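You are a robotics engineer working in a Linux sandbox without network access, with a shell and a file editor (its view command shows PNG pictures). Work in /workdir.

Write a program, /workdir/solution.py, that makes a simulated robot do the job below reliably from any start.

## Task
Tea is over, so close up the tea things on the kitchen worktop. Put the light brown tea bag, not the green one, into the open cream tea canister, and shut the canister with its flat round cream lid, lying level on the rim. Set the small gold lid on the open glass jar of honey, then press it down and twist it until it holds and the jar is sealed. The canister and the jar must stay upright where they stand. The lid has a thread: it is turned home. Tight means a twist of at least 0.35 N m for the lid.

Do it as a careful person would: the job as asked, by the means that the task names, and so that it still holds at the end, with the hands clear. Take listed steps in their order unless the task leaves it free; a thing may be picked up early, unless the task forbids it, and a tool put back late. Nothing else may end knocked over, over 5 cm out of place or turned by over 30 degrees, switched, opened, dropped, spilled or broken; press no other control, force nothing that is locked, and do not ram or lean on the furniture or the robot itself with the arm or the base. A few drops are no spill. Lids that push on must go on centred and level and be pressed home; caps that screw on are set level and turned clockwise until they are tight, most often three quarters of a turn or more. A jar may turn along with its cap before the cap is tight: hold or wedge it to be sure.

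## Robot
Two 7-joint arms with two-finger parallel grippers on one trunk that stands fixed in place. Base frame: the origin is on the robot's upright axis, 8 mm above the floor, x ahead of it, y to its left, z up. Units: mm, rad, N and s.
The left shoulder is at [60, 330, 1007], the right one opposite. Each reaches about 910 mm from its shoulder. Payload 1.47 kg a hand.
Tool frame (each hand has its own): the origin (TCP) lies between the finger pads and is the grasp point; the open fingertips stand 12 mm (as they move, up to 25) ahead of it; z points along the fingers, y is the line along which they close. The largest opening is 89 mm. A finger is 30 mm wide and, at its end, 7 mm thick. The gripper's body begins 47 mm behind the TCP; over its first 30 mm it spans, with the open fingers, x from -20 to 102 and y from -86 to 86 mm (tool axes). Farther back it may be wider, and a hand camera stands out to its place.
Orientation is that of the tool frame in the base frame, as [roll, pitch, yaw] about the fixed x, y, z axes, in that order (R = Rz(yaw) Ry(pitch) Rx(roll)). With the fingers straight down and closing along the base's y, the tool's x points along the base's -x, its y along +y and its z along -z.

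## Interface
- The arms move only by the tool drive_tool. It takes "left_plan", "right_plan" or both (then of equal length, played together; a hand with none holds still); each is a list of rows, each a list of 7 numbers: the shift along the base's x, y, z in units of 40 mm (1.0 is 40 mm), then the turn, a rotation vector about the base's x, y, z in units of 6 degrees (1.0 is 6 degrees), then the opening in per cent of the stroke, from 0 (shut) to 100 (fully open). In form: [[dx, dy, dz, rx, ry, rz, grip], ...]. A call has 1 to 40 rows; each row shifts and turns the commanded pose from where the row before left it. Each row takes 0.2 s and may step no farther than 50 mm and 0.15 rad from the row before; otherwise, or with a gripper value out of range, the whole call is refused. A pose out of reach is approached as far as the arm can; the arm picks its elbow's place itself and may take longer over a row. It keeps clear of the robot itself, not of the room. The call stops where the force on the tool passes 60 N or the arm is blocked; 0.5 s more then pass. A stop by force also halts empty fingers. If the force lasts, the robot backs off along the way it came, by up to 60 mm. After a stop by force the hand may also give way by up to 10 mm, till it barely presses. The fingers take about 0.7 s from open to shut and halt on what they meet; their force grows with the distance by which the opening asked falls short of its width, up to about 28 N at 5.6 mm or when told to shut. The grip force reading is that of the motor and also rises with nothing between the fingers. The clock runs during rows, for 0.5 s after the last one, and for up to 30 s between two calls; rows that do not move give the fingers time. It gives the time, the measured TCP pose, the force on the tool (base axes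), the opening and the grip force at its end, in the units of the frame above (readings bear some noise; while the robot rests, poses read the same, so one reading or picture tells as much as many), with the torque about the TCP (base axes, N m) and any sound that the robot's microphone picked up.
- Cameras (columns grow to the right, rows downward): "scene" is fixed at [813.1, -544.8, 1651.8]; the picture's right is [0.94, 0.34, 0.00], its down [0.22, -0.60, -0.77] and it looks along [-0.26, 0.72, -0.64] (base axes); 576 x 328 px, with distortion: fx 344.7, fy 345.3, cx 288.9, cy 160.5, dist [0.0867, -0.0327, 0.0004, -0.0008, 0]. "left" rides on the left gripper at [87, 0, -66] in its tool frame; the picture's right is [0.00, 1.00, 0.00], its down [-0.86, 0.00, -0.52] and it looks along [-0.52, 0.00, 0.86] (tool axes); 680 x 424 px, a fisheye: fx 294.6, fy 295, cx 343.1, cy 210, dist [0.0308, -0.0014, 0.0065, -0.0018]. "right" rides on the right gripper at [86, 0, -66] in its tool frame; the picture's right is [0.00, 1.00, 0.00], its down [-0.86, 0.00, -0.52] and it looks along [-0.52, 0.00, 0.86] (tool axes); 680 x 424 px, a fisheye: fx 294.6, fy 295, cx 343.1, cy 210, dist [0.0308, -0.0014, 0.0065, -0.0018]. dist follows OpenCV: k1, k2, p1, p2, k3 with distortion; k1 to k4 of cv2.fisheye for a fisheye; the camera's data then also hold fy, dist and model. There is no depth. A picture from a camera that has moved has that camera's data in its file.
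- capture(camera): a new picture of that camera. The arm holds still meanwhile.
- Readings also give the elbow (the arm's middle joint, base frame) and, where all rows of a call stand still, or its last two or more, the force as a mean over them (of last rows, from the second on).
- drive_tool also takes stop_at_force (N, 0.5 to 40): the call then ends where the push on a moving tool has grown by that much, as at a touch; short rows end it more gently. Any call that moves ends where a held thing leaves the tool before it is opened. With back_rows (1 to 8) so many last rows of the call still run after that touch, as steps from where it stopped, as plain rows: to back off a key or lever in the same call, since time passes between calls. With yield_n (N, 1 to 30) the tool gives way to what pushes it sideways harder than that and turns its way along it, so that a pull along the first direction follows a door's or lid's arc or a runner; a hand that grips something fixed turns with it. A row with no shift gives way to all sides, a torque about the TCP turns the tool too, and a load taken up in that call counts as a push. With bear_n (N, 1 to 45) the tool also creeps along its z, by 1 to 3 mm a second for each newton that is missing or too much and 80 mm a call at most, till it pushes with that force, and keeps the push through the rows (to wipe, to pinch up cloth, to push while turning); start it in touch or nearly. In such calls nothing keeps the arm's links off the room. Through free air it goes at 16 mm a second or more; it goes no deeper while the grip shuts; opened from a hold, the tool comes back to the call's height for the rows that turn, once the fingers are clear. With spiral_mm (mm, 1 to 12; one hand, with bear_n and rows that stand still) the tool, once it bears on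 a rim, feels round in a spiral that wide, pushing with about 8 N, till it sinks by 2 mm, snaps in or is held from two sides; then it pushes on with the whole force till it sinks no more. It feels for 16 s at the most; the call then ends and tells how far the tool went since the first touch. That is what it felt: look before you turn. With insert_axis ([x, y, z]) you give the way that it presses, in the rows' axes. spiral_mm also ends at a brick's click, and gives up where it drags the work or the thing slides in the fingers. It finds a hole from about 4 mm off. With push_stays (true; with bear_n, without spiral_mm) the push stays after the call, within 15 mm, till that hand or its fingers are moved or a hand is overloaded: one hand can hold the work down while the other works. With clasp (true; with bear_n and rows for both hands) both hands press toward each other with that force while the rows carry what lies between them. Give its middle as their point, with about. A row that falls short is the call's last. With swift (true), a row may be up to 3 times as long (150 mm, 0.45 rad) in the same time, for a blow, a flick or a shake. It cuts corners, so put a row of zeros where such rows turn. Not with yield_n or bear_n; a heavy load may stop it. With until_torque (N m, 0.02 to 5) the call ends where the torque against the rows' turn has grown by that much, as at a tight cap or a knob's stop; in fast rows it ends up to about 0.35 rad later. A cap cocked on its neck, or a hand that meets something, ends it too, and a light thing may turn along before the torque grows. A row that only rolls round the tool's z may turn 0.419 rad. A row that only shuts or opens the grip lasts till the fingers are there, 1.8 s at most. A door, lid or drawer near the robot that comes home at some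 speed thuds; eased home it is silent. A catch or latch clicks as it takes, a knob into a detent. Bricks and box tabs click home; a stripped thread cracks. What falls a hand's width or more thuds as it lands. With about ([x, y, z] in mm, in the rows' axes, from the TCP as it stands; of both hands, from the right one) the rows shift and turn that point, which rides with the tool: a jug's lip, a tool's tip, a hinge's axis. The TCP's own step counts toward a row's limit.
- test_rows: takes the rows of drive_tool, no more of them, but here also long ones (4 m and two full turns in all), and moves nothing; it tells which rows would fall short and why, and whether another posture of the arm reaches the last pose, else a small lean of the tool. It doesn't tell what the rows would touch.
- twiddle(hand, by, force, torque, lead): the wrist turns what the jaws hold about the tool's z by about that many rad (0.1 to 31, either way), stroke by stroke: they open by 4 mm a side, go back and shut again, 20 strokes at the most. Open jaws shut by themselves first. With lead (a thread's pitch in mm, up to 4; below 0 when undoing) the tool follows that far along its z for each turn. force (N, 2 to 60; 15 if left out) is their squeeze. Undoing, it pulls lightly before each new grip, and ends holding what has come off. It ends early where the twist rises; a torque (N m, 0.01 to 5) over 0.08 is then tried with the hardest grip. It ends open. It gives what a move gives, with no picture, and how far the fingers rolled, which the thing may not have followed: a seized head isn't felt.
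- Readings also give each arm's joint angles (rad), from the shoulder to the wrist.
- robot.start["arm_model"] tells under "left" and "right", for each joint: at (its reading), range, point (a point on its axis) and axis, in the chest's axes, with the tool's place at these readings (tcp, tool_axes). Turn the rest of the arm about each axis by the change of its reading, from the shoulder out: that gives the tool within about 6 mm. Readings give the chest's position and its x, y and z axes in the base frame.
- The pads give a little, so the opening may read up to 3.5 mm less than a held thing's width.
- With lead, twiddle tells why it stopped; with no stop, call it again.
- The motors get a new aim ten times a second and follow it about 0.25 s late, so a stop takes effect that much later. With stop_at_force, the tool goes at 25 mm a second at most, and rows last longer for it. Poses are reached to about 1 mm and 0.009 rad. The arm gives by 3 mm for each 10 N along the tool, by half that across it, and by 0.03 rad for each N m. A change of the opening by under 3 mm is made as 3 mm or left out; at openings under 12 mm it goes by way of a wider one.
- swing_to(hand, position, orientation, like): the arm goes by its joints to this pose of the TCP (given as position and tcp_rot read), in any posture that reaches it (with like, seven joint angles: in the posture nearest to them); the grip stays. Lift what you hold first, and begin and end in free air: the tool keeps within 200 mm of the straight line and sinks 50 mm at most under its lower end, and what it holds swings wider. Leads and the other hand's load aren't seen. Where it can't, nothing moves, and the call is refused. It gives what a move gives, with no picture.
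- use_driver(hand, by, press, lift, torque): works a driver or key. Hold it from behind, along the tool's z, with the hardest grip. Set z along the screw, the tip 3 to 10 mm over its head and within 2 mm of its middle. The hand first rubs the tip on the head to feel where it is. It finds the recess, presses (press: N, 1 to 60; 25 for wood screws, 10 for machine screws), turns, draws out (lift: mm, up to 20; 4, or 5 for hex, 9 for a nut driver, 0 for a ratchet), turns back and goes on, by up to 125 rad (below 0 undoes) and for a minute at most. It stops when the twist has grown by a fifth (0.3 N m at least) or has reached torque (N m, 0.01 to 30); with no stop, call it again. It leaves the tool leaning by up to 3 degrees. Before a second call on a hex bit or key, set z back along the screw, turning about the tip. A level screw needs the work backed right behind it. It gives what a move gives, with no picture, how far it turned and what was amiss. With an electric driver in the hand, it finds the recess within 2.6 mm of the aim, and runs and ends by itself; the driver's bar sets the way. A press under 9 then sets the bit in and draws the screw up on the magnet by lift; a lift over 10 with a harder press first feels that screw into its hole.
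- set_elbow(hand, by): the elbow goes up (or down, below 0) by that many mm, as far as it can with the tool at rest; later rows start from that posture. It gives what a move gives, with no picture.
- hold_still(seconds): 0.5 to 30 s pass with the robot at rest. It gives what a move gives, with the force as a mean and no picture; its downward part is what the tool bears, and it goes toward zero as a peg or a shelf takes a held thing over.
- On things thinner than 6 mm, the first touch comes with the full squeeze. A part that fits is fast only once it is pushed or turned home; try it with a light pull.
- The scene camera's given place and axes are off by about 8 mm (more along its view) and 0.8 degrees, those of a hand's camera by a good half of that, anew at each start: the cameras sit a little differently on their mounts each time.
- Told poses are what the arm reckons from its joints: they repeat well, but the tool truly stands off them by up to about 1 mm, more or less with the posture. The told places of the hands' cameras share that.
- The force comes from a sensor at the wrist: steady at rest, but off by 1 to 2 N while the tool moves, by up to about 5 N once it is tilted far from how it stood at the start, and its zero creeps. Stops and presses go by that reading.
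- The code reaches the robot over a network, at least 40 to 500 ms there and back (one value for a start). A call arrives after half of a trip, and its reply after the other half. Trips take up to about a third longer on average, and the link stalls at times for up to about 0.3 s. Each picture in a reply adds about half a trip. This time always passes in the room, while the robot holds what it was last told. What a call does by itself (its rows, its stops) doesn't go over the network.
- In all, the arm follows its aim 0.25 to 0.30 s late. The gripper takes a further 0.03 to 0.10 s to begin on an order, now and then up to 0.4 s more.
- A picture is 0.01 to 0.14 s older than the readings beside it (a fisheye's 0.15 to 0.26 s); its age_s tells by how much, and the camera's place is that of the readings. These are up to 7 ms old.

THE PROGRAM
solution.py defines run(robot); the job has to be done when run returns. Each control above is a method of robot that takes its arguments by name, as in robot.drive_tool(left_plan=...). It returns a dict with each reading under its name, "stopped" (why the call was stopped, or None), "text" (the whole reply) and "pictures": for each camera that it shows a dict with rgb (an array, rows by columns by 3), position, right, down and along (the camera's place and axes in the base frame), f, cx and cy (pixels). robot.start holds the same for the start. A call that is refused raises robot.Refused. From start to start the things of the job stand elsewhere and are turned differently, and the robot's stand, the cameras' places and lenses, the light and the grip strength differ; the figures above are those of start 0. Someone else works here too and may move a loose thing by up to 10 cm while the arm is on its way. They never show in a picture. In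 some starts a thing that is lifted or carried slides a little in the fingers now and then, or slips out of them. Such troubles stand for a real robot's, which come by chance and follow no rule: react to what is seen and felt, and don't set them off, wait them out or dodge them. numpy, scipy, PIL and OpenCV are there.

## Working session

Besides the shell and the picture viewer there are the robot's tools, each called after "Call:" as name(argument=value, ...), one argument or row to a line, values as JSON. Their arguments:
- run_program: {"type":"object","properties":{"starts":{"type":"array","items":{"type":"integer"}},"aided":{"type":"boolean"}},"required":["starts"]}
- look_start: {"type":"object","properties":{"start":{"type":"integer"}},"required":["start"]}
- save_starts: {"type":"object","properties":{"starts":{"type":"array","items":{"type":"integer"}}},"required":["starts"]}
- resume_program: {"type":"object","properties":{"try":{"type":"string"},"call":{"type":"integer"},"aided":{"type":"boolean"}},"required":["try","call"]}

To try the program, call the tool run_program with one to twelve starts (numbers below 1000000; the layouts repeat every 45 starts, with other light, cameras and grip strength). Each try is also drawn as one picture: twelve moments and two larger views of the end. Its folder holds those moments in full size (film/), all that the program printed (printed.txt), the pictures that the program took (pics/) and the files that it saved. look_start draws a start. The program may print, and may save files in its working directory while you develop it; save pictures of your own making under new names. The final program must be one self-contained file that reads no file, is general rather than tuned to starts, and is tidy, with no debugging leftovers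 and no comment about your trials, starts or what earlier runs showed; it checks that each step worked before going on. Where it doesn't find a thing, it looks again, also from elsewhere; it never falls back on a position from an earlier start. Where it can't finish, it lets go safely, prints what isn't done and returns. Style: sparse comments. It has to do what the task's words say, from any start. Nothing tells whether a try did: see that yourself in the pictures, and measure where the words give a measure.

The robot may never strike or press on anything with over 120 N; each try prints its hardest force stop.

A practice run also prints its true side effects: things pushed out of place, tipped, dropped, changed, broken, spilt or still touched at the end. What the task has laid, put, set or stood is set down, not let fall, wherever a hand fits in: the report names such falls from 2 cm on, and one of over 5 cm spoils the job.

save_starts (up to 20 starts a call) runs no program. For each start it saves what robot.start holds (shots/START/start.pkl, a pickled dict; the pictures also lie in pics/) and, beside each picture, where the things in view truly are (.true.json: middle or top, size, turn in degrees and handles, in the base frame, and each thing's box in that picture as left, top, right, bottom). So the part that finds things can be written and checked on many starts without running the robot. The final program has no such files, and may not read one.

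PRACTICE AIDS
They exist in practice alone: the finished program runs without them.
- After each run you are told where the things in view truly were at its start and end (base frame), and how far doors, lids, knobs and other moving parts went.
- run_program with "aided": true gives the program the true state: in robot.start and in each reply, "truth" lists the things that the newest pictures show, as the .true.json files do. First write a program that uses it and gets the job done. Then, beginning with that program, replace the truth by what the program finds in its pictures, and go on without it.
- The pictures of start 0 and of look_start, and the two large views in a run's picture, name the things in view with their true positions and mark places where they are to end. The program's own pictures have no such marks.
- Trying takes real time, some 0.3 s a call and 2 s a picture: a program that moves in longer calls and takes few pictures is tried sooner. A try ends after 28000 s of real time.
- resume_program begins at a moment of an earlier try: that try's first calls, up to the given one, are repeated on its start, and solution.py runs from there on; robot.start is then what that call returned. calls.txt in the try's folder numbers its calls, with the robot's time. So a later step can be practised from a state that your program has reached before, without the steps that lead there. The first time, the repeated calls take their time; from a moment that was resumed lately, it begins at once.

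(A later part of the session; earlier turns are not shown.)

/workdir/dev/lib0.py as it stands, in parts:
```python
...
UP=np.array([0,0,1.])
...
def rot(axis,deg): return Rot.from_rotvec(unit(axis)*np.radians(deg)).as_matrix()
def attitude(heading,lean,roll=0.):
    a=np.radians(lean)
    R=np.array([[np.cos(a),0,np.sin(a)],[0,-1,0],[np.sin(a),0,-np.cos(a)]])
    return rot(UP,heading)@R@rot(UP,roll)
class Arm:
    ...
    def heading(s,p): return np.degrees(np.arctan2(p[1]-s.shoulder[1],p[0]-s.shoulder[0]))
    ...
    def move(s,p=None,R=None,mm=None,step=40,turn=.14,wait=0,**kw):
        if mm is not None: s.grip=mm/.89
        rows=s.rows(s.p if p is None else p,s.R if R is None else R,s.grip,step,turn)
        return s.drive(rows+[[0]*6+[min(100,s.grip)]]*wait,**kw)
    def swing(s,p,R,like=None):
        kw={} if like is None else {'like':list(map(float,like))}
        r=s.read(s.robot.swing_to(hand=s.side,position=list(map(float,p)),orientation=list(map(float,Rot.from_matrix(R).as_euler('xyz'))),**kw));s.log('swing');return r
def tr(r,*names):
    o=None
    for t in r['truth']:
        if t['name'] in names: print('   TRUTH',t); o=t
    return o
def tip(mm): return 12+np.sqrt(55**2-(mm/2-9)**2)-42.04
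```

Call:
run_program(
  starts=[0,2,3],
  aided=true,
)

```text
start 0: the program ran to its end; ended at 76 s after 40 calls; force stops 0; side effects: none; picture: runs/006_start0/film.png
truly, at the start (base frame, mm): breakfast tea bag middle [681.0, 265.0, 910.0], turned 7.0 degrees; tea canister middle [808.0, 300.0, 974.0], turned 7.0 degrees; tea canister lid middle [693.0, 418.0, 920.0], turned 7.0 degrees; clover honey jar middle [734.0, -45.0, 963.0], turned -123.0 degrees
truly, at the end (base frame, mm): breakfast tea bag middle [681.0, 265.0, 910.0], turned 7.0 degrees; tea canister middle [808.0, 300.0, 974.0], turned 7.0 degrees; tea canister lid middle [697.0, 419.0, 920.0], turned 7.0 degrees; clover honey jar middle [734.0, -45.0, 963.0], turned -123.0 degrees; small glass board middle [730.0, 362.0, 904.0], turned 7.0 degrees; cutlery unit right drawer middle [781.0, 464.0, 763.0], slid to 0.0 (shut 0.0, open 417.0); kettle base middle [972.0, 534.0, 913.0], turned 97.0 degrees; kettle middle [968.0, 565.0, 1015.0], turned 97.0 degrees; white mug middle [986.0, 282.0, 986.0], turned -88.0 degrees; kettle lid middle [971.0, 537.0, 1116.0], turned to -0.0 degrees (shut 0.0, open 82.0); mint tea bag middle [645.0, 818.0, 905.0], turned 27.0 degrees; cutlery unit left drawer middle [746.0, 757.0, 763.0], slid to 0.0 (shut 0.0, open 417.0); mug tree middle [1040.0, 264.0, 1077.0], turned 7.0 degrees; brown mug middle [991.0, 254.0, 1176.0], turned -63.0 degrees
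truly, parts that move: cutlery unit right drawer slides from 0 (shut) to 417 (open) mm: 0 at the start, 0 to 0 on the way, 0 at the end; kettle lid turns from 0 (shut) to 82 (open) degrees: -0 at the start, -0 to -0 on the way, -0 at the end; cutlery unit left drawer slides from 0 (shut) to 417 (open) mm: 0 at the start, 0 to 0 on the way, 0 at the end
, 'size': [100.0, 100.0, 26.0], 'yaw': 7.0, 'tilt': 0, 'foot_top_z': [907.0, 933.0]}
 left t 34.9 [655.  413.1 928.1] F [ 0.2 -0.2 -0.2] T [0.03 0.   0.01] op 88.0 27.3 
   TRUTH {'name': 'tea canister lid', 'centre': [695.0, 418.0, 920.0], 'size': [100.0, 100.0, 26.0], 'yaw': 7.0, 'tilt': 0, 'foot_top_z': [907.0, 933.0]}
 left t 37.2 [654.8 413.  939.6] F [ 0.2 -0.1 -0.9] T [0. 0. 0.] op 88.0 27.9 
 left t 47.8 [654.8 413.  939.5] F [ 0.1 -0.1 -0.8] T [0. 0. 0.] op 88.0 27.8 
[0.14, -0.14, -0.83]
   TRUTH {'name': 'tea canister lid', 'centre': [695.0, 417.0, 931.0], 'size': [100.0, 100.0, 26.0], 'yaw': 7.0, 'tilt': 0, 'foot_top_z': [918.0, 944.0]}
 left t 49.5 [655.  413.4 928.2] F [-0.1 -0.5  0. ] T [ 0.07 -0.08  0.03] op 88.0 27.0 
 left t 50.3 [654.7 413.4 927.1] F [ 0.1  0.  -0.1] T [ 0.    0.01 -0.01] op 89.0 0.1 
 left t 51.4 [654.4 413.  977. ] F [ 0.1  0.3 -0.5] T [-0.04 -0.03 -0.03] op 89.0 0.1 
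   TRUTH {'name': 'tea canister lid', 'centre': [695.0, 418.0, 920.0], 'size': [100.0, 100.0, 26.0], 'yaw': 7.0, 'tilt': 0, 'foot_top_z': [907.0, 933.0]}
CASE 0 6 0
 left t 53.2 [647.8 412.1 975.9] F [-0.4  0.3  0.2] T [-0.05 -0.05  0.  ] op 89.0 0.1 
 left t 55.1 [648.2 409.9 924.3] F [ 0.1  0.1 -0.1] T [-0.02  0.03  0.  ] op 89.0 0.2 
 left t 57.0 [659.8 413.8 925.3] F [-0.2 -0.2  0.1] T [ 0.02 -0.03  0.  ] op 89.0 0.1 
   TRUTH {'name': 'tea canister lid', 'centre': [696.0, 418.0, 920.0], 'size': [100.0, 100.0, 26.0], 'yaw': 7.0, 'tilt': 0, 'foot_top_z': [907.0, 933.0]}
 left t 58.8 [659.8 413.8 925.7] F [-0.1 -0.3  1.2] T [ 0.07 -0.04  0.  ] op 89.0 27.7 
   TRUTH {'name': 'tea canister lid', 'centre': [696.0, 418.0, 920.0], 'size': [100.0, 100.0, 26.0], 'yaw': 7.0, 'tilt': 0, 'foot_top_z': [907.0, 933.0]}
 left t 61.1 [658.9 414.1 937. ] F [ 0.  -0.1 -0.6] T [0.02 0.01 0.  ] op 89.0 28.1 
 left t 71.7 [658.9 414.1 937. ] F [-0.1 -0.2 -0.7] T [0.02 0.01 0.  ] op 89.0 27.6 
[-0.07, -0.15, -0.71]
   TRUTH {'name': 'tea canister lid', 'centre': [695.0, 418.0, 931.0], 'size': [100.0, 100.0, 26.0], 'yaw': 7.0, 'tilt': 0, 'foot_top_z': [918.0, 944.0]}
 left t 73.4 [659.7 414.1 925.7] F [-0.1 -0.3  0.9] T [ 0.03 -0.02  0.01] op 89.0 28.3 
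 left t 74.2 [659.6 414.  925.6] F [-0.4 -0.4 -0.1] T [ 0.04 -0.05  0.01] op 89.0 0.0 
 left t 75.3 [659.6 413.4 974.9] F [ 0.1 -0.1 -0.7] T [0.02 0.01 0.  ] op 89.0 0.0 
   TRUTH {'name': 'tea canister lid', 'centre': [697.0, 419.0, 920.0], 'size': [100.0, 100.0, 26.0], 'yaw': 7.0, 'tilt': 0, 'foot_top_z': [907.0, 933.0]}

start 2: the program ran to its end; ended at 82 s after 40 calls; force stops 0; side effects: none; picture: runs/006_start2/film.png
truly, at the start (base frame, mm): breakfast tea bag middle [670.0, 242.0, 921.0], turned 3.0 degrees; tea canister middle [799.0, 268.0, 985.0], turned 3.0 degrees; tea canister lid middle [692.0, 393.0, 931.0], turned 3.0 degrees; clover honey jar middle [697.0, 23.0, 974.0], turned -70.0 degrees
truly, at the end (base frame, mm): breakfast tea bag middle [680.0, 263.0, 921.0], turned 3.0 degrees; tea canister middle [811.0, 265.0, 985.0], turned 3.0 degrees; tea canister lid middle [829.0, 410.0, 931.0], turned 36.0 degrees; clover honey jar middle [697.0, 23.0, 974.0], turned -70.0 degrees; small glass board middle [735.0, 349.0, 915.0], turned 3.0 degrees; cutlery unit right drawer middle [781.0, 463.0, 774.0], slid to 0.0 (shut 0.0, open 417.0); kettle base middle [978.0, 489.0, 924.0], turned 93.0 degrees; kettle middle [976.0, 521.0, 1026.0], turned 93.0 degrees; white mug middle [975.0, 237.0, 997.0], turned -92.0 degrees; kettle lid middle [977.0, 493.0, 1127.0], turned to -0.0 degrees (shut 0.0, open 82.0); mug tree middle [1027.0, 215.0, 1088.0], turned 3.0 degrees; brown mug middle [978.0, 209.0, 1187.0], turned -67.0 degrees; grey mug middle [1045.0, 164.0, 1087.0], turned 8.0 degrees; cutlery unit left drawer middle [767.0, 757.0, 774.0], slid to 0.0 (shut 0.0, open 417.0); biscuits canister middle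 [954.0, 759.0, 993.0], turned -67.0 degrees; biscuits canister lid middle [954.0, 759.0, 1078.0], turned -67.0 degrees
truly, parts that move: cutlery unit right drawer slides from 0 (shut) to 417 (open) mm: 0 at the start, 0 to 0 on the way, 0 at the end; kettle lid turns from 0 (shut) to 82 (open) degrees: -0 at the start, -0 to -0 on the way, -0 at the end; cutlery unit left drawer slides from 0 (shut) to 417 (open) mm: 0 at the start, 0 to 0 on the way, 0 at the end
.0, 409.0, 930.0], 'size': [100.0, 100.0, 26.0], 'yaw': 12.0, 'tilt': 0, 'foot_top_z': [917.0, 943.0]}
 left t 39.1 [670.4 392.2 950.7] F [-0.1 -0.1  0.2] T [0.01 0.   0.  ] op 0.0 20.9 stopped in row 5 (left hand): the held thing left the tool; the commanded pose is now the measured one
 left t 49.8 [670.4 392.3 950.7] F [-0.3 -0.1  0.3] T [ 0.   -0.01 -0.01] op 0.0 21.1 
[-0.16, -0.19, 0.12]
   TRUTH {'name': 'tea canister lid', 'centre': [775.0, 410.0, 931.0], 'size': [100.0, 100.0, 26.0], 'yaw': 12.0, 'tilt': 0, 'foot_top_z': [918.0, 944.0]}
 left t 51.7 [672.  392.6 945.6] F [-1.1  0.3  8.6] T [ 0.01 -0.05 -0.02] op 0.0 20.1 
 left t 53.7 [671.8 392.6 945.1] F [-0.1 -0.1  0. ] T [ 0.02 -0.02  0.01] op 88.8 0.1 
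 left t 54.8 [670.1 392.8 988.3] F [-0.3  0.2 -0.4] T [ 0.   -0.06 -0.01] op 88.8 0.0 
   TRUTH {'name': 'tea canister lid', 'centre': [776.0, 401.0, 931.0], 'size': [100.0, 100.0, 26.0], 'yaw': 14.0, 'tilt': 0, 'foot_top_z': [918.0, 944.0]}
CASE 0 6 0
 left t 57.0 [728.7 394.6 985.4] F [-0.5 -0.5 -0.7] T [ 0.04 -0.08 -0.01] op 88.8 0.0 
 left t 58.8 [727.8 397.  937. ] F [-0.2  0.1 -0.4] T [-0.02 -0.03  0.  ] op 88.8 0.1 
 left t 60.9 [740.9 397.8 935.3] F [-0.1  0.3 -0.3] T [-0.05 -0.02  0.01] op 88.8 0.0 
   TRUTH {'name': 'tea canister lid', 'centre': [778.0, 401.0, 931.0], 'size': [100.0, 100.0, 26.0], 'yaw': 13.0, 'tilt': 0, 'foot_top_z': [918.0, 944.0]}
 left t 63.6 [741.  398.4 941.1] F [0.1 0.6 6.1] T [-0.03  0.11  0.  ] op 0.0 19.8 
   TRUTH {'name': 'tea canister lid', 'centre': [828.0, 422.0, 930.0], 'size': [100.0, 100.0, 26.0], 'yaw': 35.0, 'tilt': 0, 'foot_top_z': [917.0, 943.0]}
 left t 65.3 [740.7 398.4 946.4] F [ 0.1  0.3 -0.2] T [-0.04  0.01  0.  ] op 0.0 21.0 stopped in row 4 (left hand): the held thing left the tool; the commanded pose is now the measured one
 left t 76.0 [740.6 398.3 946.3] F [ 0.2  0.2 -0.4] T [-0.04  0.02  0.  ] op 0.0 21.1 
[0.12, 0.18, -0.2]
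   TRUTH {'name': 'tea canister lid', 'centre': [827.0, 422.0, 931.0], 'size': [100.0, 100.0, 26.0], 'yaw': 35.0, 'tilt': 0, 'foot_top_z': [918.0, 944.0]}
 left t 77.9 [741.3 398.6 941.3] F [-0.8  0.   8.1] T [-0.04  0.13 -0.03] op 0.0 20.0 
 left t 79.9 [741.2 398.4 941. ] F [ 0.   0.1 -0.6] T [-0.02  0.01  0.  ] op 88.4 0.0 
 left t 81.2 [740.6 397.9 984.8] F [-0.1  0.2 -0.5] T [-0.04 -0.02  0.  ] op 88.4 0.1 
   TRUTH {'name': 'tea canister lid', 'centre': [829.0, 410.0, 931.0], 'size': [100.0, 100.0, 26.0], 'yaw': 36.0, 'tilt': 0, 'foot_top_z': [918.0, 944.0]}

start 3: the program ran to its end; ended at 78 s after 40 calls; force stops 0; side effects: none; picture: runs/006_start3/film.png
truly, at the start (base frame, mm): breakfast tea bag middle [701.0, 197.0, 917.0], turned -1.0 degrees; tea canister middle [831.0, 215.0, 981.0], turned -1.0 degrees; tea canister lid middle [733.0, 347.0, 927.0], turned -1.0 degrees; clover honey jar middle [649.0, -53.0, 970.0], turned 82.0 degrees
truly, at the end (base frame, mm): breakfast tea bag middle [701.0, 197.0, 917.0], turned -1.0 degrees; tea canister middle [831.0, 215.0, 981.0], turned -1.0 degrees; tea canister lid middle [857.0, 354.0, 927.0], turned -2.0 degrees; clover honey jar middle [649.0, -53.0, 970.0], turned 82.0 degrees; small glass board middle [762.0, 286.0, 911.0], turned -1.0 degrees; cutlery unit right drawer middle [826.0, 359.0, 771.0], slid to 0.0 (shut 0.0, open 417.0); kettle base middle [1025.0, 424.0, 920.0], turned 89.0 degrees; kettle middle [1025.0, 455.0, 1023.0], turned 89.0 degrees; white mug middle [1005.0, 173.0, 993.0], turned -96.0 degrees; kettle lid middle [1024.0, 427.0, 1123.0], turned to -0.0 degrees (shut 0.0, open 82.0); mug tree middle [1056.0, 147.0, 1084.0], turned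 -1.0 degrees; brown mug middle [1006.0, 144.0, 1183.0], turned -71.0 degrees; cutlery unit left drawer middle [831.0, 653.0, 771.0], slid to 0.0 (shut 0.0, open 417.0); biscuits canister middle [1018.0, 643.0, 989.0], turned -71.0 degrees; mint tea bag middle [740.0, 728.0, 912.0], turned 19.0 degrees; biscuits canister lid middle [1018.0, 643.0, 1074.0], turned -71.0 degrees
truly, parts that move: cutlery unit right drawer slides from 0 (shut) to 417 (open) mm: 0 at the start, 0 to 0 on the way, 0 at the end; kettle lid turns from 0 (shut) to 82 (open) degrees: -0 at the start, -0 to -0 on the way, -0 at the end; cutlery unit left drawer slides from 0 (shut) to 417 (open) mm: 0 at the start, 0 to 0 on the way, 0 at the end
] F [0.  0.3 0.4] T [-0.06  0.02 -0.01] op 88.3 27.4 
   TRUTH {'name': 'tea canister lid', 'centre': [827.0, 351.0, 927.0], 'size': [100.0, 100.0, 26.0], 'yaw': -1.0, 'tilt': 0, 'foot_top_z': [914.0, 940.0]}
 left t 36.5 [786.5 349.7 946.5] F [ 0.1  0.  -0.9] T [-0.01  0.02  0.01] op 88.3 27.7 
 left t 47.1 [786.5 349.7 946.4] F [-0.2  0.1 -0.6] T [-0.02  0.01 -0.01] op 88.3 26.7 
[-0.1, 0.0, -0.73]
   TRUTH {'name': 'tea canister lid', 'centre': [827.0, 350.0, 938.0], 'size': [100.0, 100.0, 26.0], 'yaw': -1.0, 'tilt': 0, 'foot_top_z': [925.0, 952.0]}
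 left t 48.9 [786.4 349.7 934.8] F [ 0.1 -0.4  0.1] T [0.03 0.07 0.02] op 88.3 26.9 
 left t 50.3 [786.  349.3 934.2] F [ 0.1 -0.2  0.2] T [0.01 0.04 0.02] op 88.8 0.2 
 left t 51.3 [786.4 349.6 984. ] F [ 0.1  0.3 -0.2] T [-0.05  0.02 -0.03] op 88.8 0.0 
   TRUTH {'name': 'tea canister lid', 'centre': [827.0, 350.0, 927.0], 'size': [100.0, 100.0, 26.0], 'yaw': 0.0, 'tilt': 0, 'foot_top_z': [914.0, 940.0]}
CASE 0 6 0
 left t 54.0 [778.8 350.1 980.9] F [-0.2 -0.3 -0.1] T [ 0.04 -0.02  0.01] op 88.8 0.1 
 left t 55.8 [777.8 349.8 971.7] F [-0.1 -0.2 -0.3] T [ 0.02 -0.01  0.  ] op 88.8 0.0 
 left t 58.5 [775.5 348.9 958. ] F [-0.3  0.   0. ] T [ 0.   -0.04  0.  ] op 88.8 0.2 
   TRUTH {'name': 'tea canister lid', 'centre': [827.0, 350.0, 927.0], 'size': [100.0, 100.0, 26.0], 'yaw': 0.0, 'tilt': 0, 'foot_top_z': [914.0, 940.0]}
 left t 60.9 [776.2 349.1 961.1] F [-0.1 -0.4  3.4] T [ 0.05 -0.06  0.  ] op 0.0 21.7 
   TRUTH {'name': 'tea canister lid', 'centre': [836.0, 351.0, 930.0], 'size': [100.0, 100.0, 26.0], 'yaw': -2.0, 'tilt': 5, 'foot_top_z': [913.0, 948.0]}
 left t 62.2 [773.9 349.  963.1] F [-0.1 -0.2 -0.2] T [ 0.02 -0.01  0.01] op 0.0 22.8 stopped in row 3 (left hand): the held thing left the tool; the commanded pose is now the measured one
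 left t 72.8 [773.8 348.9 963. ] F [ 0.2 -0.4 -0.1] T [0.06 0.03 0.  ] op 0.0 22.5 
[-0.08, -0.27, -0.11]
   TRUTH {'name': 'tea canister lid', 'centre': [835.0, 351.0, 927.0], 'size': [100.0, 100.0, 26.0], 'yaw': -2.0, 'tilt': 0, 'foot_top_z': [914.0, 940.0]}
 left t 74.4 [773.4 349.  950.8] F [ 0.1  0.1 -0.2] T [-0.01  0.01  0.  ] op 0.0 23.0 
 left t 75.8 [773.4 349.  951. ] F [-0.2 -0.2 -0.1] T [ 0.04 -0.03  0.  ] op 88.8 0.0 
 left t 77.7 [771.  349.  973.9] F [ 0.  -0.1 -0.2] T [0.02 0.   0.  ] op 88.8 0.0 
   TRUTH {'name': 'tea canister lid', 'centre': [857.0, 354.0, 927.0], 'size': [100.0, 100.0, 26.0], 'yaw': -2.0, 'tilt': 0, 'foot_top_z': [914.0, 940.0]}
```

```bash
cd /workdir; for d in $(ls -d runs/* | tail -3); do echo $d; cut -c1-170 $d/printed.txt | sed "s/'name': 'tea canister lid', //; s/'size': [^y]*//"; done
```

```text
runs/006_start0
swing left t 3.1 [ 560.   330.2 1200.1] F [ 0.2 -0.3 -0.4] T [ 0.01 -0.03  0.02] op 89.0 0.0 
   TRUTH {'centre': [693.0, 418.0, 920.0], yaw': 7.0, 'tilt': 0, 'foot_top_z': [907.0, 933.0]}
CASE 35 19.5 84
 left t 5.3 [641.5 410.8 976.7] F [ 0.1 -0.1 -0.4] T [ 0.02 -0.02  0.01] op 89.0 0.1 
 left t 6.9 [641.4 410.6 928.5] F [ 0.1 -0.7 -0.5] T [ 0.07 -0.03  0.05] op 89.0 0.0 
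 left t 9.0 [653.  413.1 927.4] F [-0.2 -0.1 -0.4] T [ 0.   -0.06 -0.01] op 89.0 0.1 
   TRUTH {'centre': [693.0, 418.0, 920.0], yaw': 7.0, 'tilt': 0, 'foot_top_z': [907.0, 933.0]}
 left t 11.1 [652.8 413.  927.6] F [-0.2  0.   0.1] T [-0.04 -0.08 -0.01] op 88.0 17.8 
   TRUTH {'centre': [693.0, 418.0, 920.0], yaw': 7.0, 'tilt': 0, 'foot_top_z': [907.0, 933.0]}
 left t 13.3 [653.1 412.4 940. ] F [-0.1 -0.3 -0.8] T [ 0.03 -0.03  0.  ] op 88.0 17.9 
 left t 23.9 [653.2 412.5 940. ] F [-0.2 -0.3 -0.8] T [ 0.03 -0.03  0.01] op 87.7 18.0 
[-0.15, -0.34, -0.77]
   TRUTH {'centre': [694.0, 417.0, 932.0], yaw': 7.0, 'tilt': 0, 'foot_top_z': [918.0, 945.0]}
 left t 25.6 [653.2 412.9 928. ] F [ 0.  -0.1  0. ] T [0. 0. 0.] op 87.7 17.5 
 left t 27.0 [653.2 412.9 928. ] F [ 0.  -0.2  0.1] T [0.01 0.01 0.  ] op 89.0 0.1 
 left t 28.1 [652.9 412.8 977.4] F [-0.2  0.4  0.3] T [-0.03  0.01 -0.02] op 89.0 0.1 
   TRUTH {'centre': [694.0, 418.0, 920.0], yaw': 7.0, 'tilt': 0, 'foot_top_z': [907.0, 933.0]}
CASE 35 19.5 0
 left t 29.1 [642.4 411.3 978.1] F [-0.2 -0.2 -0.2] T [ 0.02 -0.03  0.  ] op 89.0 0.1 
 left t 31.0 [642.3 409.7 927.4] F [-0.1  0.  -0.5] T [ 0.   -0.05 -0.01] op 89.0 0.0 
 left t 33.1 [654.2 412.6 927.4] F [ 0.2 -0.2 -0.2] T [0.02 0.01 0.01] op 89.0 0.1 
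   TRUTH {'centre': [694.0, 417.0, 920.0], yaw': 7.0, 'tilt': 0, 'foot_top_z': [907.0, 933.0]}
 left t 34.9 [655.  413.1 928.1] F [ 0.2 -0.2 -0.2] T [0.03 0.   0.01] op 88.0 27.3 
   TRUTH {'centre': [695.0, 418.0, 920.0], yaw': 7.0, 'tilt': 0, 'foot_top_z': [907.0, 933.0]}
 left t 37.2 [654.8 413.  939.6] F [ 0.2 -0.1 -0.9] T [0. 0. 0.] op 88.0 27.9 
 left t 47.8 [654.8 413.  939.5] F [ 0.1 -0.1 -0.8] T [0. 0. 0.] op 88.0 27.8 
[0.14, -0.14, -0.83]
   TRUTH {'centre': [695.0, 417.0, 931.0], yaw': 7.0, 'tilt': 0, 'foot_top_z': [918.0, 944.0]}
 left t 49.5 [655.  413.4 928.2] F [-0.1 -0.5  0. ] T [ 0.07 -0.08  0.03] op 88.0 27.0 
 left t 50.3 [654.7 413.4 927.1] F [ 0.1  0.  -0.1] T [ 0.    0.01 -0.01] op 89.0 0.1 
 left t 51.4 [654.4 413.  977. ] F [ 0.1  0.3 -0.5] T [-0.04 -0.03 -0.03] op 89.0 0.1 
   TRUTH {'centre': [695.0, 418.0, 920.0], yaw': 7.0, 'tilt': 0, 'foot_top_z': [907.0, 933.0]}
CASE 0 6 0
 left t 53.2 [647.8 412.1 975.9] F [-0.4  0.3  0.2] T [-0.05 -0.05  0.  ] op 89.0 0.1 
 left t 55.1 [648.2 409.9 924.3] F [ 0.1  0.1 -0.1] T [-0.02  0.03  0.  ] op 89.0 0.2 
 left t 57.0 [659.8 413.8 925.3] F [-0.2 -0.2  0.1] T [ 0.02 -0.03  0.  ] op 89.0 0.1 
   TRUTH {'centre': [696.0, 418.0, 920.0], yaw': 7.0, 'tilt': 0, 'foot_top_z': [907.0, 933.0]}
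 left t 58.8 [659.8 413.8 925.7] F [-0.1 -0.3  1.2] T [ 0.07 -0.04  0.  ] op 89.0 27.7 
   TRUTH {'centre': [696.0, 418.0, 920.0], yaw': 7.0, 'tilt': 0, 'foot_top_z': [907.0, 933.0]}
 left t 61.1 [658.9 414.1 937. ] F [ 0.  -0.1 -0.6] T [0.02 0.01 0.  ] op 89.0 28.1 
 left t 71.7 [658.9 414.1 937. ] F [-0.1 -0.2 -0.7] T [0.02 0.01 0.  ] op 89.0 27.6 
[-0.07, -0.15, -0.71]
   TRUTH {'centre': [695.0, 418.0, 931.0], yaw': 7.0, 'tilt': 0, 'foot_top_z': [918.0, 944.0]}
 left t 73.4 [659.7 414.1 925.7] F [-0.1 -0.3  0.9] T [ 0.03 -0.02  0.01] op 89.0 28.3 
 left t 74.2 [659.6 414.  925.6] F [-0.4 -0.4 -0.1] T [ 0.04 -0.05  0.01] op 89.0 0.0 
 left t 75.3 [659.6 413.4 974.9] F [ 0.1 -0.1 -0.7] T [0.02 0.01 0.  ] op 89.0 0.0 
   TRUTH {'centre': [697.0, 419.0, 920.0], yaw': 7.0, 'tilt': 0, 'foot_top_z': [907.0, 933.0]}
runs/006_start2
swing left t 3.3 [ 560.4  330.  1199.7] F [-0.1  0.2  0.2] T [-0.02  0.01 -0.02] op 88.8 0.1 
   TRUTH {'centre': [692.0, 393.0, 931.0], yaw': 3.0, 'tilt': 0, 'foot_top_z': [918.0, 944.0]}
CASE 35 19.5 84
 left t 5.4 [639.7 387.4 988.1] F [-0.5  0.1  0. ] T [ 0.   -0.07 -0.01] op 88.8 0.0 
 left t 7.2 [640.2 388.2 939. ] F [-0.5  0.  -0.1] T [-0.01 -0.07 -0.01] op 88.8 0.1 
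 left t 9.3 [652.7 388.7 939.6] F [ 0.2  0.1 -0.2] T [-0.01  0.   -0.01] op 88.8 0.1 
   TRUTH {'centre': [693.0, 392.0, 931.0], yaw': 3.0, 'tilt': 0, 'foot_top_z': [918.0, 944.0]}
 left t 11.6 [652.7 388.8 939.1] F [-0.1  0.3  0. ] T [-0.04 -0.01 -0.02] op 84.0 0.0 
   TRUTH {'centre': [711.0, 396.0, 931.0], yaw': 5.0, 'tilt': 0, 'foot_top_z': [918.0, 944.0]}
 left t 14.1 [652.5 388.6 951.3] F [-0.3 -0.3 -0.1] T [ 0.03 -0.04  0.01] op 84.0 0.0 
 left t 24.8 [652.5 388.6 951.1] F [-0.4  0.   0. ] T [ 0.   -0.05 -0.01] op 84.0 0.2 
[-0.34, -0.14, -0.16]
   TRUTH {'centre': [711.0, 396.0, 931.0], yaw': 5.0, 'tilt': 0, 'foot_top_z': [918.0, 944.0]}
 left t 26.7 [652.5 388.9 939.3] F [-0.2 -0.2  0.2] T [ 0.02 -0.01  0.01] op 84.0 0.1 
 left t 27.9 [652.4 389.  939.1] F [-0.3 -0.4  0.2] T [ 0.04 -0.01  0.02] op 88.8 0.1 
 left t 29.0 [651.9 389.1 988.8] F [ 0.1  0.8 -0.2] T [-0.08  0.   -0.07] op 88.8 0.0 
   TRUTH {'centre': [711.0, 396.0, 931.0], yaw': 5.0, 'tilt': 0, 'foot_top_z': [918.0, 944.0]}
CASE 35 19.5 0
 left t 30.5 [659.5 390.  989.1] F [-0.2  0.  -0.2] T [ 0.   -0.04  0.  ] op 88.8 0.1 
 left t 32.4 [659.6 390.6 938.6] F [-0.2  0.   0. ] T [ 0.   -0.03  0.  ] op 88.8 0.0 
 left t 34.4 [671.2 392.4 939.3] F [ 0.  -0.3  0.2] T [0.03 0.03 0.02] op 88.8 0.1 
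   TRUTH {'centre': [712.0, 396.0, 931.0], yaw': 5.0, 'tilt': 0, 'foot_top_z': [918.0, 944.0]}
 left t 37.3 [672.7 391.9 945.6] F [0.  0.2 9. ] T [ 0.01 -0.04 -0.02] op 0.0 20.0 
   TRUTH {'centre': [777.0, 409.0, 930.0], yaw': 12.0, 'tilt': 0, 'foot_top_z': [917.0, 943.0]}
 left t 39.1 [670.4 392.2 950.7] F [-0.1 -0.1  0.2] T [0.01 0.   0.  ] op 0.0 20.9 stopped in row 5 (left hand): the held thing left the tool; the commanded pose is now t
 left t 49.8 [670.4 392.3 950.7] F [-0.3 -0.1  0.3] T [ 0.   -0.01 -0.01] op 0.0 21.1 
[-0.16, -0.19, 0.12]
   TRUTH {'centre': [775.0, 410.0, 931.0], yaw': 12.0, 'tilt': 0, 'foot_top_z': [918.0, 944.0]}
 left t 51.7 [672.  392.6 945.6] F [-1.1  0.3  8.6] T [ 0.01 -0.05 -0.02] op 0.0 20.1 
 left t 53.7 [671.8 392.6 945.1] F [-0.1 -0.1  0. ] T [ 0.02 -0.02  0.01] op 88.8 0.1 
 left t 54.8 [670.1 392.8 988.3] F [-0.3  0.2 -0.4] T [ 0.   -0.06 -0.01] op 88.8 0.0 
   TRUTH {'centre': [776.0, 401.0, 931.0], yaw': 14.0, 'tilt': 0, 'foot_top_z': [918.0, 944.0]}
CASE 0 6 0
 left t 57.0 [728.7 394.6 985.4] F [-0.5 -0.5 -0.7] T [ 0.04 -0.08 -0.01] op 88.8 0.0 
 left t 58.8 [727.8 397.  937. ] F [-0.2  0.1 -0.4] T [-0.02 -0.03  0.  ] op 88.8 0.1 
 left t 60.9 [740.9 397.8 935.3] F [-0.1  0.3 -0.3] T [-0.05 -0.02  0.01] op 88.8 0.0 
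   TRUTH {'centre': [778.0, 401.0, 931.0], yaw': 13.0, 'tilt': 0, 'foot_top_z': [918.0, 944.0]}
 left t 63.6 [741.  398.4 941.1] F [0.1 0.6 6.1] T [-0.03  0.11  0.  ] op 0.0 19.8 
   TRUTH {'centre': [828.0, 422.0, 930.0], yaw': 35.0, 'tilt': 0, 'foot_top_z': [917.0, 943.0]}
 left t 65.3 [740.7 398.4 946.4] F [ 0.1  0.3 -0.2] T [-0.04  0.01  0.  ] op 0.0 21.0 stopped in row 4 (left hand): the held thing left the tool; the commanded pose is no
 left t 76.0 [740.6 398.3 946.3] F [ 0.2  0.2 -0.4] T [-0.04  0.02  0.  ] op 0.0 21.1 
[0.12, 0.18, -0.2]
   TRUTH {'centre': [827.0, 422.0, 931.0], yaw': 35.0, 'tilt': 0, 'foot_top_z': [918.0, 944.0]}
 left t 77.9 [741.3 398.6 941.3] F [-0.8  0.   8.1] T [-0.04  0.13 -0.03] op 0.0 20.0 
 left t 79.9 [741.2 398.4 941. ] F [ 0.   0.1 -0.6] T [-0.02  0.01  0.  ] op 88.4 0.0 
 left t 81.2 [740.6 397.9 984.8] F [-0.1  0.2 -0.5] T [-0.04 -0.02  0.  ] op 88.4 0.1 
   TRUTH {'centre': [829.0, 410.0, 931.0], yaw': 36.0, 'tilt': 0, 'foot_top_z': [918.0, 944.0]}
runs/006_start3
swing left t 3.1 [ 560.2  330.6 1200.2] F [0.4 0.2 0. ] T [-0.02  0.05 -0.01] op 88.8 0.0 
   TRUTH {'centre': [733.0, 347.0, 927.0], yaw': -1.0, 'tilt': 0, 'foot_top_z': [914.0, 940.0]}
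CASE 35 19.5 84
 left t 5.1 [681.4 344.9 984.9] F [ 0.  -0.2  0.3] T [0.02 0.05 0.03] op 88.8 0.0 
 left t 7.0 [680.1 346.1 933.7] F [ 0.   0.3 -0.2] T [-0.03  0.   -0.01] op 88.8 0.0 
 left t 9.0 [693.4 346.3 934.8] F [ 0.1  0.1 -0.1] T [-0.02  0.01  0.  ] op 88.8 0.2 
   TRUTH {'centre': [826.0, 351.0, 927.0], yaw': -1.0, 'tilt': 0, 'foot_top_z': [914.0, 940.0]}
 left t 10.8 [693.  345.9 934.5] F [ 0.1 -0.1 -0.2] T [0.02 0.   0.02] op 84.0 0.1 
   TRUTH {'centre': [826.0, 351.0, 927.0], yaw': -1.0, 'tilt': 0, 'foot_top_z': [914.0, 940.0]}
 left t 13.1 [693.3 346.  946.5] F [ 0.   0.2 -0.3] T [-0.02 -0.02 -0.01] op 84.0 0.0 
 left t 23.7 [693.3 346.  946.5] F [ 0.  -0.1  0. ] T [0.01 0.02 0.01] op 84.0 0.0 
[-0.04, 0.02, -0.14]
   TRUTH {'centre': [826.0, 351.0, 927.0], yaw': -1.0, 'tilt': 0, 'foot_top_z': [914.0, 940.0]}
 left t 25.3 [693.  346.2 935.1] F [-0.2  0.1  0. ] T [-0.01 -0.01  0.  ] op 84.0 0.1 
 left t 26.3 [693.  346.3 935. ] F [-0.4  0.  -0.1] T [-0.01 -0.04  0.  ] op 88.8 0.1 
 left t 27.4 [692.5 345.3 984.9] F [-0.1  0.  -0.4] T [-0.01 -0.02  0.  ] op 88.8 0.0 
   TRUTH {'centre': [826.0, 351.0, 927.0], yaw': -1.0, 'tilt': 0, 'foot_top_z': [914.0, 940.0]}
CASE 35 19.5 0
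 left t 28.8 [775.1 350.4 984.2] F [-0.1  0.2  0.3] T [-0.03  0.01 -0.01] op 88.8 0.0 
 left t 30.4 [773.4 348.9 935.1] F [ 0.1 -0.2  0.2] T [0.   0.04 0.02] op 88.8 0.1 
 left t 32.5 [786.5 349.9 934. ] F [0. 0. 0.] T [0.   0.02 0.02] op 88.8 0.1 
   TRUTH {'centre': [827.0, 351.0, 927.0], yaw': -1.0, 'tilt': 0, 'foot_top_z': [914.0, 940.0]}
 left t 34.3 [786.5 349.9 934.7] F [0.  0.3 0.4] T [-0.06  0.02 -0.01] op 88.3 27.4 
   TRUTH {'centre': [827.0, 351.0, 927.0], yaw': -1.0, 'tilt': 0, 'foot_top_z': [914.0, 940.0]}
 left t 36.5 [786.5 349.7 946.5] F [ 0.1  0.  -0.9] T [-0.01  0.02  0.01] op 88.3 27.7 
 left t 47.1 [786.5 349.7 946.4] F [-0.2  0.1 -0.6] T [-0.02  0.01 -0.01] op 88.3 26.7 
[-0.1, 0.0, -0.73]
   TRUTH {'centre': [827.0, 350.0, 938.0], yaw': -1.0, 'tilt': 0, 'foot_top_z': [925.0, 952.0]}
 left t 48.9 [786.4 349.7 934.8] F [ 0.1 -0.4  0.1] T [0.03 0.07 0.02] op 88.3 26.9 
 left t 50.3 [786.  349.3 934.2] F [ 0.1 -0.2  0.2] T [0.01 0.04 0.02] op 88.8 0.2 
 left t 51.3 [786.4 349.6 984. ] F [ 0.1  0.3 -0.2] T [-0.05  0.02 -0.03] op 88.8 0.0 
   TRUTH {'centre': [827.0, 350.0, 927.0], yaw': 0.0, 'tilt': 0, 'foot_top_z': [914.0, 940.0]}
CASE 0 6 0
 left t 54.0 [778.8 350.1 980.9] F [-0.2 -0.3 -0.1] T [ 0.04 -0.02  0.01] op 88.8 0.1 
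 left t 55.8 [777.8 349.8 971.7] F [-0.1 -0.2 -0.3] T [ 0.02 -0.01  0.  ] op 88.8 0.0 
 left t 58.5 [775.5 348.9 958. ] F [-0.3  0.   0. ] T [ 0.   -0.04  0.  ] op 88.8 0.2 
   TRUTH {'centre': [827.0, 350.0, 927.0], yaw': 0.0, 'tilt': 0, 'foot_top_z': [914.0, 940.0]}
 left t 60.9 [776.2 349.1 961.1] F [-0.1 -0.4  3.4] T [ 0.05 -0.06  0.  ] op 0.0 21.7 
   TRUTH {'centre': [836.0, 351.0, 930.0], yaw': -2.0, 'tilt': 5, 'foot_top_z': [913.0, 948.0]}
 left t 62.2 [773.9 349.  963.1] F [-0.1 -0.2 -0.2] T [ 0.02 -0.01  0.01] op 0.0 22.8 stopped in row 3 (left hand): the held thing left the tool; the commanded pose is no
 left t 72.8 [773.8 348.9 963. ] F [ 0.2 -0.4 -0.1] T [0.06 0.03 0.  ] op 0.0 22.5 
[-0.08, -0.27, -0.11]
   TRUTH {'centre': [835.0, 351.0, 927.0], yaw': -2.0, 'tilt': 0, 'foot_top_z': [914.0, 940.0]}
 left t 74.4 [773.4 349.  950.8] F [ 0.1  0.1 -0.2] T [-0.01  0.01  0.  ] op 0.0 23.0 
 left t 75.8 [773.4 349.  951. ] F [-0.2 -0.2 -0.1] T [ 0.04 -0.03  0.  ] op 88.8 0.0 
 left t 77.7 [771.  349.  973.9] F [ 0.  -0.1 -0.2] T [0.02 0.   0.  ] op 88.8 0.0 
   TRUTH {'centre': [857.0, 354.0, 927.0], yaw': -2.0, 'tilt': 0, 'foot_top_z': [914.0, 940.0]}
```

```bash
cd /workdir && cat dev/lib0.py > solution.py; cat >> solution.py <<'E'
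def run(robot):
    L=Arm(robot,'left')
    r=L.swing([560,330,1200],attitude(0,45),[0,0,0,1.4,0,.6,0])
    N='tea canister lid'
    t=tr(robot.start,N)
    def pose(u,hq,b,w):
        A=attitude(h,90-b,90);n=A[:,1]*np.sign(A[2,1])
        return lid+d*u+UP*hq-A[:,2]*tip(w)+n*w/2,A
    for k in range(3):
        lid=np.array(t['centre'][:2]+[t['foot_top_z'][0]])
        h=L.heading(lid);d=rot(UP,h)[:,0]
        L.move(*pose(-75,50,34,30),30)
        L.move(*pose(-75,12,34,30),30,step=10)
        t=tr(robot.capture(camera='left'),N)
        if np.hypot(*(lid[:2]-t['centre'][:2]))<2: break
    L.move(*pose(-75,2,34,30),step=1,stop_at_force=3)
    print('expected',pose(-75,5.8,34,30)[0])
    L.move(*pose(-75,6.5,34,30))
    L.move(*pose(-39,6.5,34,30),step=3)
    tr(robot.capture(camera='left'),N)
    L.move(*pose(-33,20,26,30),step=3)
    tr(robot.capture(camera='left'),N)
    L.move(*pose(-30,30,18,30),step=3)
    tr(robot.capture(camera='left'),N)
    L.move(mm=20)
    L.move(mm=0,wait=2)
    tr(robot.capture(camera='left'),N)
    L.move(*pose(-50,70,0,14),step=10)
    tr(robot.capture(camera='left'),N);print(L.p+L.R[:,2]*(tip(14)+42.5))
    L.move(*pose(-50,165,0,14),step=15)
    r=robot.capture(camera='left');tr(r,N);t=tr(r,'tea canister')
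    lid=np.array(t['centre'][:2]+[t['foot_top_z'][1]])
    h=L.heading(lid);d=rot(UP,h)[:,0]
    L.move(*pose(-42.5,25,0,14),step=15)
    r=robot.capture(camera='left');tr(r,N)
    L.move(*pose(-42.5,3,0,14),step=1,stop_at_force=3)
    print('expected',pose(-42.5,7,0,14)[0])
    r=robot.capture(camera='left');tr(r,N)
    L.move(L.p+UP*1.5)
    L.move(mm=18)
    r=robot.capture(camera='left');tr(r,N)
    L.move(L.p-d*25,step=2)
    r=robot.capture(camera='left');tr(r,N,'tea canister')
E
cat > dev/show.sh <<'E'
for d in $(ls -dt runs/* | head -$1 | sort); do echo $d; cut -c1-${2:-170} $d/printed.txt | sed "s/'name': //; s/'size': [^y]*//; s/stopped in row//"; done
E
```

```text
(no output)
```

Call:
run_program(
  starts=[2,3],
  aided=true,
)

```text
start 2: the program ran to its end; ended at 45 s after 31 calls; force stops 0; side effects: tea canister is still touched; picture: runs/007_start2/film.png
truly, at the start (base frame, mm): breakfast tea bag middle [670.0, 242.0, 921.0], turned 3.0 degrees; tea canister middle [799.0, 268.0, 985.0], turned 3.0 degrees; tea canister lid middle [692.0, 393.0, 931.0], turned 3.0 degrees; clover honey jar middle [697.0, 23.0, 974.0], turned -70.0 degrees
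truly, at the end (base frame, mm): breakfast tea bag middle [670.0, 242.0, 921.0], turned 3.0 degrees; tea canister middle [774.0, 270.0, 985.0], turned 3.0 degrees; tea canister lid middle [767.0, 382.0, 931.0], turned 3.0 degrees; clover honey jar middle [697.0, 23.0, 974.0], turned -70.0 degrees; small glass board middle [726.0, 335.0, 915.0], turned 3.0 degrees; white mug middle [975.0, 237.0, 997.0], turned -92.0 degrees; brown mug middle [978.0, 209.0, 1187.0], turned -67.0 degrees; mug tree middle [1027.0, 215.0, 1088.0], turned 3.0 degrees; kettle lid middle [977.0, 493.0, 1127.0], turned to -0.0 degrees (shut 0.0, open 82.0); cutlery unit right drawer middle [781.0, 463.0, 774.0], slid to 0.0 (shut 0.0, open 417.0); grey mug middle [1045.0, 164.0, 1087.0], turned 8.0 degrees; kettle middle [976.0, 521.0, 1026.0], turned 93.0 degrees; kettle base middle [978.0, 489.0, 924.0], turned 93.0 degrees; white jug middle [1033.0, -10.0, 1018.0], turned 83.0 degrees
truly, parts that move: cutlery unit right drawer slides from 0 (shut) to 417 (open) mm: 0 at the start, 0 to 0 on the way, 0 at the end; kettle lid turns from 0 (shut) to 82 (open) degrees: -0 at the start, -0 to -0 on the way, -0 at the end; cutlery unit left drawer slides from 0 (shut) to 417 (open) mm: 0 at the start, 0 to 0 on the way, 0 at the end
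699.5 377.1 969.1] F [-0.2  0.1  0. ] T [ 0.   -0.01 -0.01] op 30.0 0.0 
   TRUTH {'name': 'tea canister lid', 'centre': [767.0, 382.0, 931.0], 'size': [100.0, 100.0, 26.0], 'yaw': 3.0, 'tilt': 0, 'foot_top_z': [918.0, 944.0]}
 left t 23.9 [699.7 377.2 969.3] F [-0.3  0.  -0.1] T [ 0.   -0.03 -0.01] op 19.9 0.1 
 left t 25.4 [699.7 377.2 969.3] F [-0.4  0.   0. ] T [ 0.   -0.02 -0.01] op 0.0 20.8 
   TRUTH {'name': 'tea canister lid', 'centre': [767.0, 382.0, 931.0], 'size': [100.0, 100.0, 26.0], 'yaw': 3.0, 'tilt': 0, 'foot_top_z': [918.0, 944.0]}
 left t 27.3 [674.3 375.2 995.3] F [-0.8  0.1 -0.7] T [ 0.01 -0.11 -0.03] op 0.0 20.9 
   TRUTH {'name': 'tea canister lid', 'centre': [767.0, 382.0, 931.0], 'size': [100.0, 100.0, 26.0], 'yaw': 3.0, 'tilt': 0, 'foot_top_z': [918.0, 944.0]}
[741.54492318 380.10340187 995.15142115]
 left t 29.8 [ 674.7  375.4 1089. ] F [-0.2 -0.1 -0.2] T [ 0.01 -0.03  0.01] op 0.0 21.3 
   TRUTH {'name': 'tea canister lid', 'centre': [767.0, 382.0, 931.0], 'size': [100.0, 100.0, 26.0], 'yaw': 3.0, 'tilt': 0, 'foot_top_z': [918.0, 944.0]}
   TRUTH {'name': 'tea canister', 'centre': [799.0, 268.0, 985.0], 'size': [96.0, 96.0, 135.0], 'yaw': 3.0, 'tilt': 0, 'foot_top_z': [918.0, 1053.0]}
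 left t 32.5 [ 731.4  273.6 1085.2] F [-0.4  0.2  0.1] T [ 0.01  0.02 -0.04] op 0.0 21.3 
   TRUTH {'name': 'tea canister lid', 'centre': [767.0, 382.0, 931.0], 'size': [100.0, 100.0, 26.0], 'yaw': 3.0, 'tilt': 0, 'foot_top_z': [918.0, 944.0]}
 left t 38.2 [ 731.2  273.6 1063.2] F [-0.4  0.1  0. ] T [ 0.01  0.02 -0.01] op 0.0 21.2 
expected [ 731.81241876  273.63684714 1067.        ]
   TRUTH {'name': 'tea canister lid', 'centre': [767.0, 382.0, 931.0], 'size': [100.0, 100.0, 26.0], 'yaw': 3.0, 'tilt': 0, 'foot_top_z': [918.0, 944.0]}
 left t 39.5 [ 731.2  273.5 1064.1] F [-0.4  0.2 -0.2] T [ 0.   -0.02 -0.02] op 0.0 21.0 
 left t 40.7 [ 731.   273.5 1065.1] F [-0.4  0.1  2.3] T [ 0.   -0.02 -0.02] op 18.1 0.1 
   TRUTH {'name': 'tea canister lid', 'centre': [767.0, 382.0, 931.0], 'size': [100.0, 100.0, 26.0], 'yaw': 3.0, 'tilt': 0, 'foot_top_z': [918.0, 944.0]}
 left t 44.4 [ 706.9  275.9 1064.5] F [-0.2  0.2  2. ] T [ 0.   -0.03 -0.01] op 18.1 0.0 
   TRUTH {'name': 'tea canister', 'centre': [774.0, 270.0, 985.0], 'size': [96.0, 96.0, 135.0], 'yaw': 3.0, 'tilt': 0, 'foot_top_z': [918.0, 1053.0]}
   TRUTH {'name': 'tea canister lid', 'centre': [767.0, 382.0, 931.0], 'size': [100.0, 100.0, 26.0], 'yaw': 3.0, 'tilt': 0, 'foot_top_z': [918.0, 944.0]}

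start 3: the program ran to its end; ended at 38 s after 28 calls; force stops 0; side effects: tea canister is still touched; picture: runs/007_start3/film.png
truly, at the start (base frame, mm): breakfast tea bag middle [701.0, 197.0, 917.0], turned -1.0 degrees; tea canister middle [831.0, 215.0, 981.0], turned -1.0 degrees; tea canister lid middle [733.0, 347.0, 927.0], turned -1.0 degrees; clover honey jar middle [649.0, -53.0, 970.0], turned 82.0 degrees
truly, at the end (base frame, mm): breakfast tea bag middle [701.0, 197.0, 917.0], turned -1.0 degrees; tea canister middle [807.0, 219.0, 981.0], turned -1.0 degrees; tea canister lid middle [750.0, 347.0, 927.0], turned -1.0 degrees; clover honey jar middle [649.0, -53.0, 970.0], turned 82.0 degrees; small glass board middle [763.0, 286.0, 911.0], turned -1.0 degrees; white mug middle [1005.0, 173.0, 993.0], turned -96.0 degrees; brown mug middle [1006.0, 144.0, 1183.0], turned -71.0 degrees; cutlery unit right drawer middle [826.0, 359.0, 771.0], slid to 0.0 (shut 0.0, open 417.0); mug tree middle [1056.0, 147.0, 1084.0], turned -1.0 degrees; kettle lid middle [1024.0, 427.0, 1123.0], turned to -0.0 degrees (shut 0.0, open 82.0); grey mug middle [1070.0, 95.0, 1083.0], turned 4.0 degrees; kettle middle [1025.0, 455.0, 1023.0], turned 89.0 degrees; kettle base middle [1025.0, 424.0, 920.0], turned 89.0 degrees; white jug middle [1047.0, -78.0, 1014.0], turned 79.0 degrees
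truly, parts that move: cutlery unit right drawer slides from 0 (shut) to 417 (open) mm: 0 at the start, 0 to 0 on the way, 0 at the end; kettle lid turns from 0 (shut) to 82 (open) degrees: -0 at the start, -0 to -0 on the way, -0 at the end; cutlery unit left drawer slides from 0 (shut) to 417 (open) mm: 0 at the start, 0 to 0 on the way, 0 at the end
85.  345.9 965.7] F [0.1 0.8 0. ] T [-0.04  0.01 -0.09] op 30.1 0.2 
   TRUTH {'name': 'tea canister lid', 'centre': [750.0, 347.0, 927.0], 'size': [100.0, 100.0, 26.0], 'yaw': -1.0, 'tilt': 0, 'foot_top_z': [914.0, 940.0]}
 left t 18.7 [684.8 345.8 965.2] F [ 0.   0.4 -0.1] T [-0.02  0.   -0.03] op 20.0 0.2 
 left t 20.2 [684.8 345.8 965.2] F [ 0.5  0.7 -0.1] T [-0.04  0.03 -0.08] op 0.0 22.7 
   TRUTH {'name': 'tea canister lid', 'centre': [750.0, 347.0, 927.0], 'size': [100.0, 100.0, 26.0], 'yaw': -1.0, 'tilt': 0, 'foot_top_z': [914.0, 940.0]}
 left t 21.8 [657.3 345.9 991.4] F [ 0.6  1.1 -0.3] T [-0.01 -0.03 -0.14] op 0.0 23.0 
   TRUTH {'name': 'tea canister lid', 'centre': [750.0, 347.0, 927.0], 'size': [100.0, 100.0, 26.0], 'yaw': -1.0, 'tilt': 0, 'foot_top_z': [914.0, 940.0]}
[724.69342177 347.90904814 991.58853786]
 left t 24.0 [ 658.5  345.1 1085.7] F [ 0.5  0.7 -0.5] T [-0.01 -0.05 -0.08] op 0.0 22.4 
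   TRUTH {'name': 'tea canister lid', 'centre': [750.0, 347.0, 927.0], 'size': [100.0, 100.0, 26.0], 'yaw': -1.0, 'tilt': 0, 'foot_top_z': [914.0, 940.0]}
   TRUTH {'name': 'tea canister', 'centre': [831.0, 215.0, 981.0], 'size': [96.0, 96.0, 135.0], 'yaw': -1.0, 'tilt': 0, 'foot_top_z': [914.0, 1049.0]}
 left t 27.0 [ 763.7  224.6 1080.6] F [ 0.1  0.7 -0.2] T [-0.01 -0.01 -0.09] op 0.0 22.4 
   TRUTH {'name': 'tea canister lid', 'centre': [750.0, 347.0, 927.0], 'size': [100.0, 100.0, 26.0], 'yaw': -1.0, 'tilt': 0, 'foot_top_z': [914.0, 940.0]}
 left t 32.2 [ 763.4  224.8 1059.2] F [ 0.4  0.6 -0.3] T [-0.02 -0.02 -0.07] op 0.0 23.2 
expected [ 764.31410205  224.94666442 1063.        ]
   TRUTH {'name': 'tea canister lid', 'centre': [750.0, 347.0, 927.0], 'size': [100.0, 100.0, 26.0], 'yaw': -1.0, 'tilt': 0, 'foot_top_z': [914.0, 940.0]}
 left t 33.2 [ 763.4  225.1 1060.4] F [ 0.4  0.7 -0.4] T [-0.02 -0.04 -0.08] op 0.0 22.5 
 left t 34.3 [ 763.4  224.9 1061. ] F [0.7 0.4 1.4] T [-0.03 -0.12 -0.03] op 17.6 0.0 
   TRUTH {'name': 'tea canister lid', 'centre': [750.0, 347.0, 927.0], 'size': [100.0, 100.0, 26.0], 'yaw': -1.0, 'tilt': 0, 'foot_top_z': [914.0, 940.0]}
 left t 37.7 [ 739.   229.1 1060.3] F [0.2 0.3 1.5] T [-0.04 -0.08 -0.06] op 17.9 0.1 
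   TRUTH {'name': 'tea canister', 'centre': [807.0, 219.0, 981.0], 'size': [96.0, 96.0, 135.0], 'yaw': -1.0, 'tilt': 0, 'foot_top_z': [914.0, 1049.0]}
   TRUTH {'name': 'tea canister lid', 'centre': [750.0, 347.0, 927.0], 'size': [100.0, 100.0, 26.0], 'yaw': -1.0, 'tilt': 0, 'foot_top_z': [914.0, 940.0]}
```

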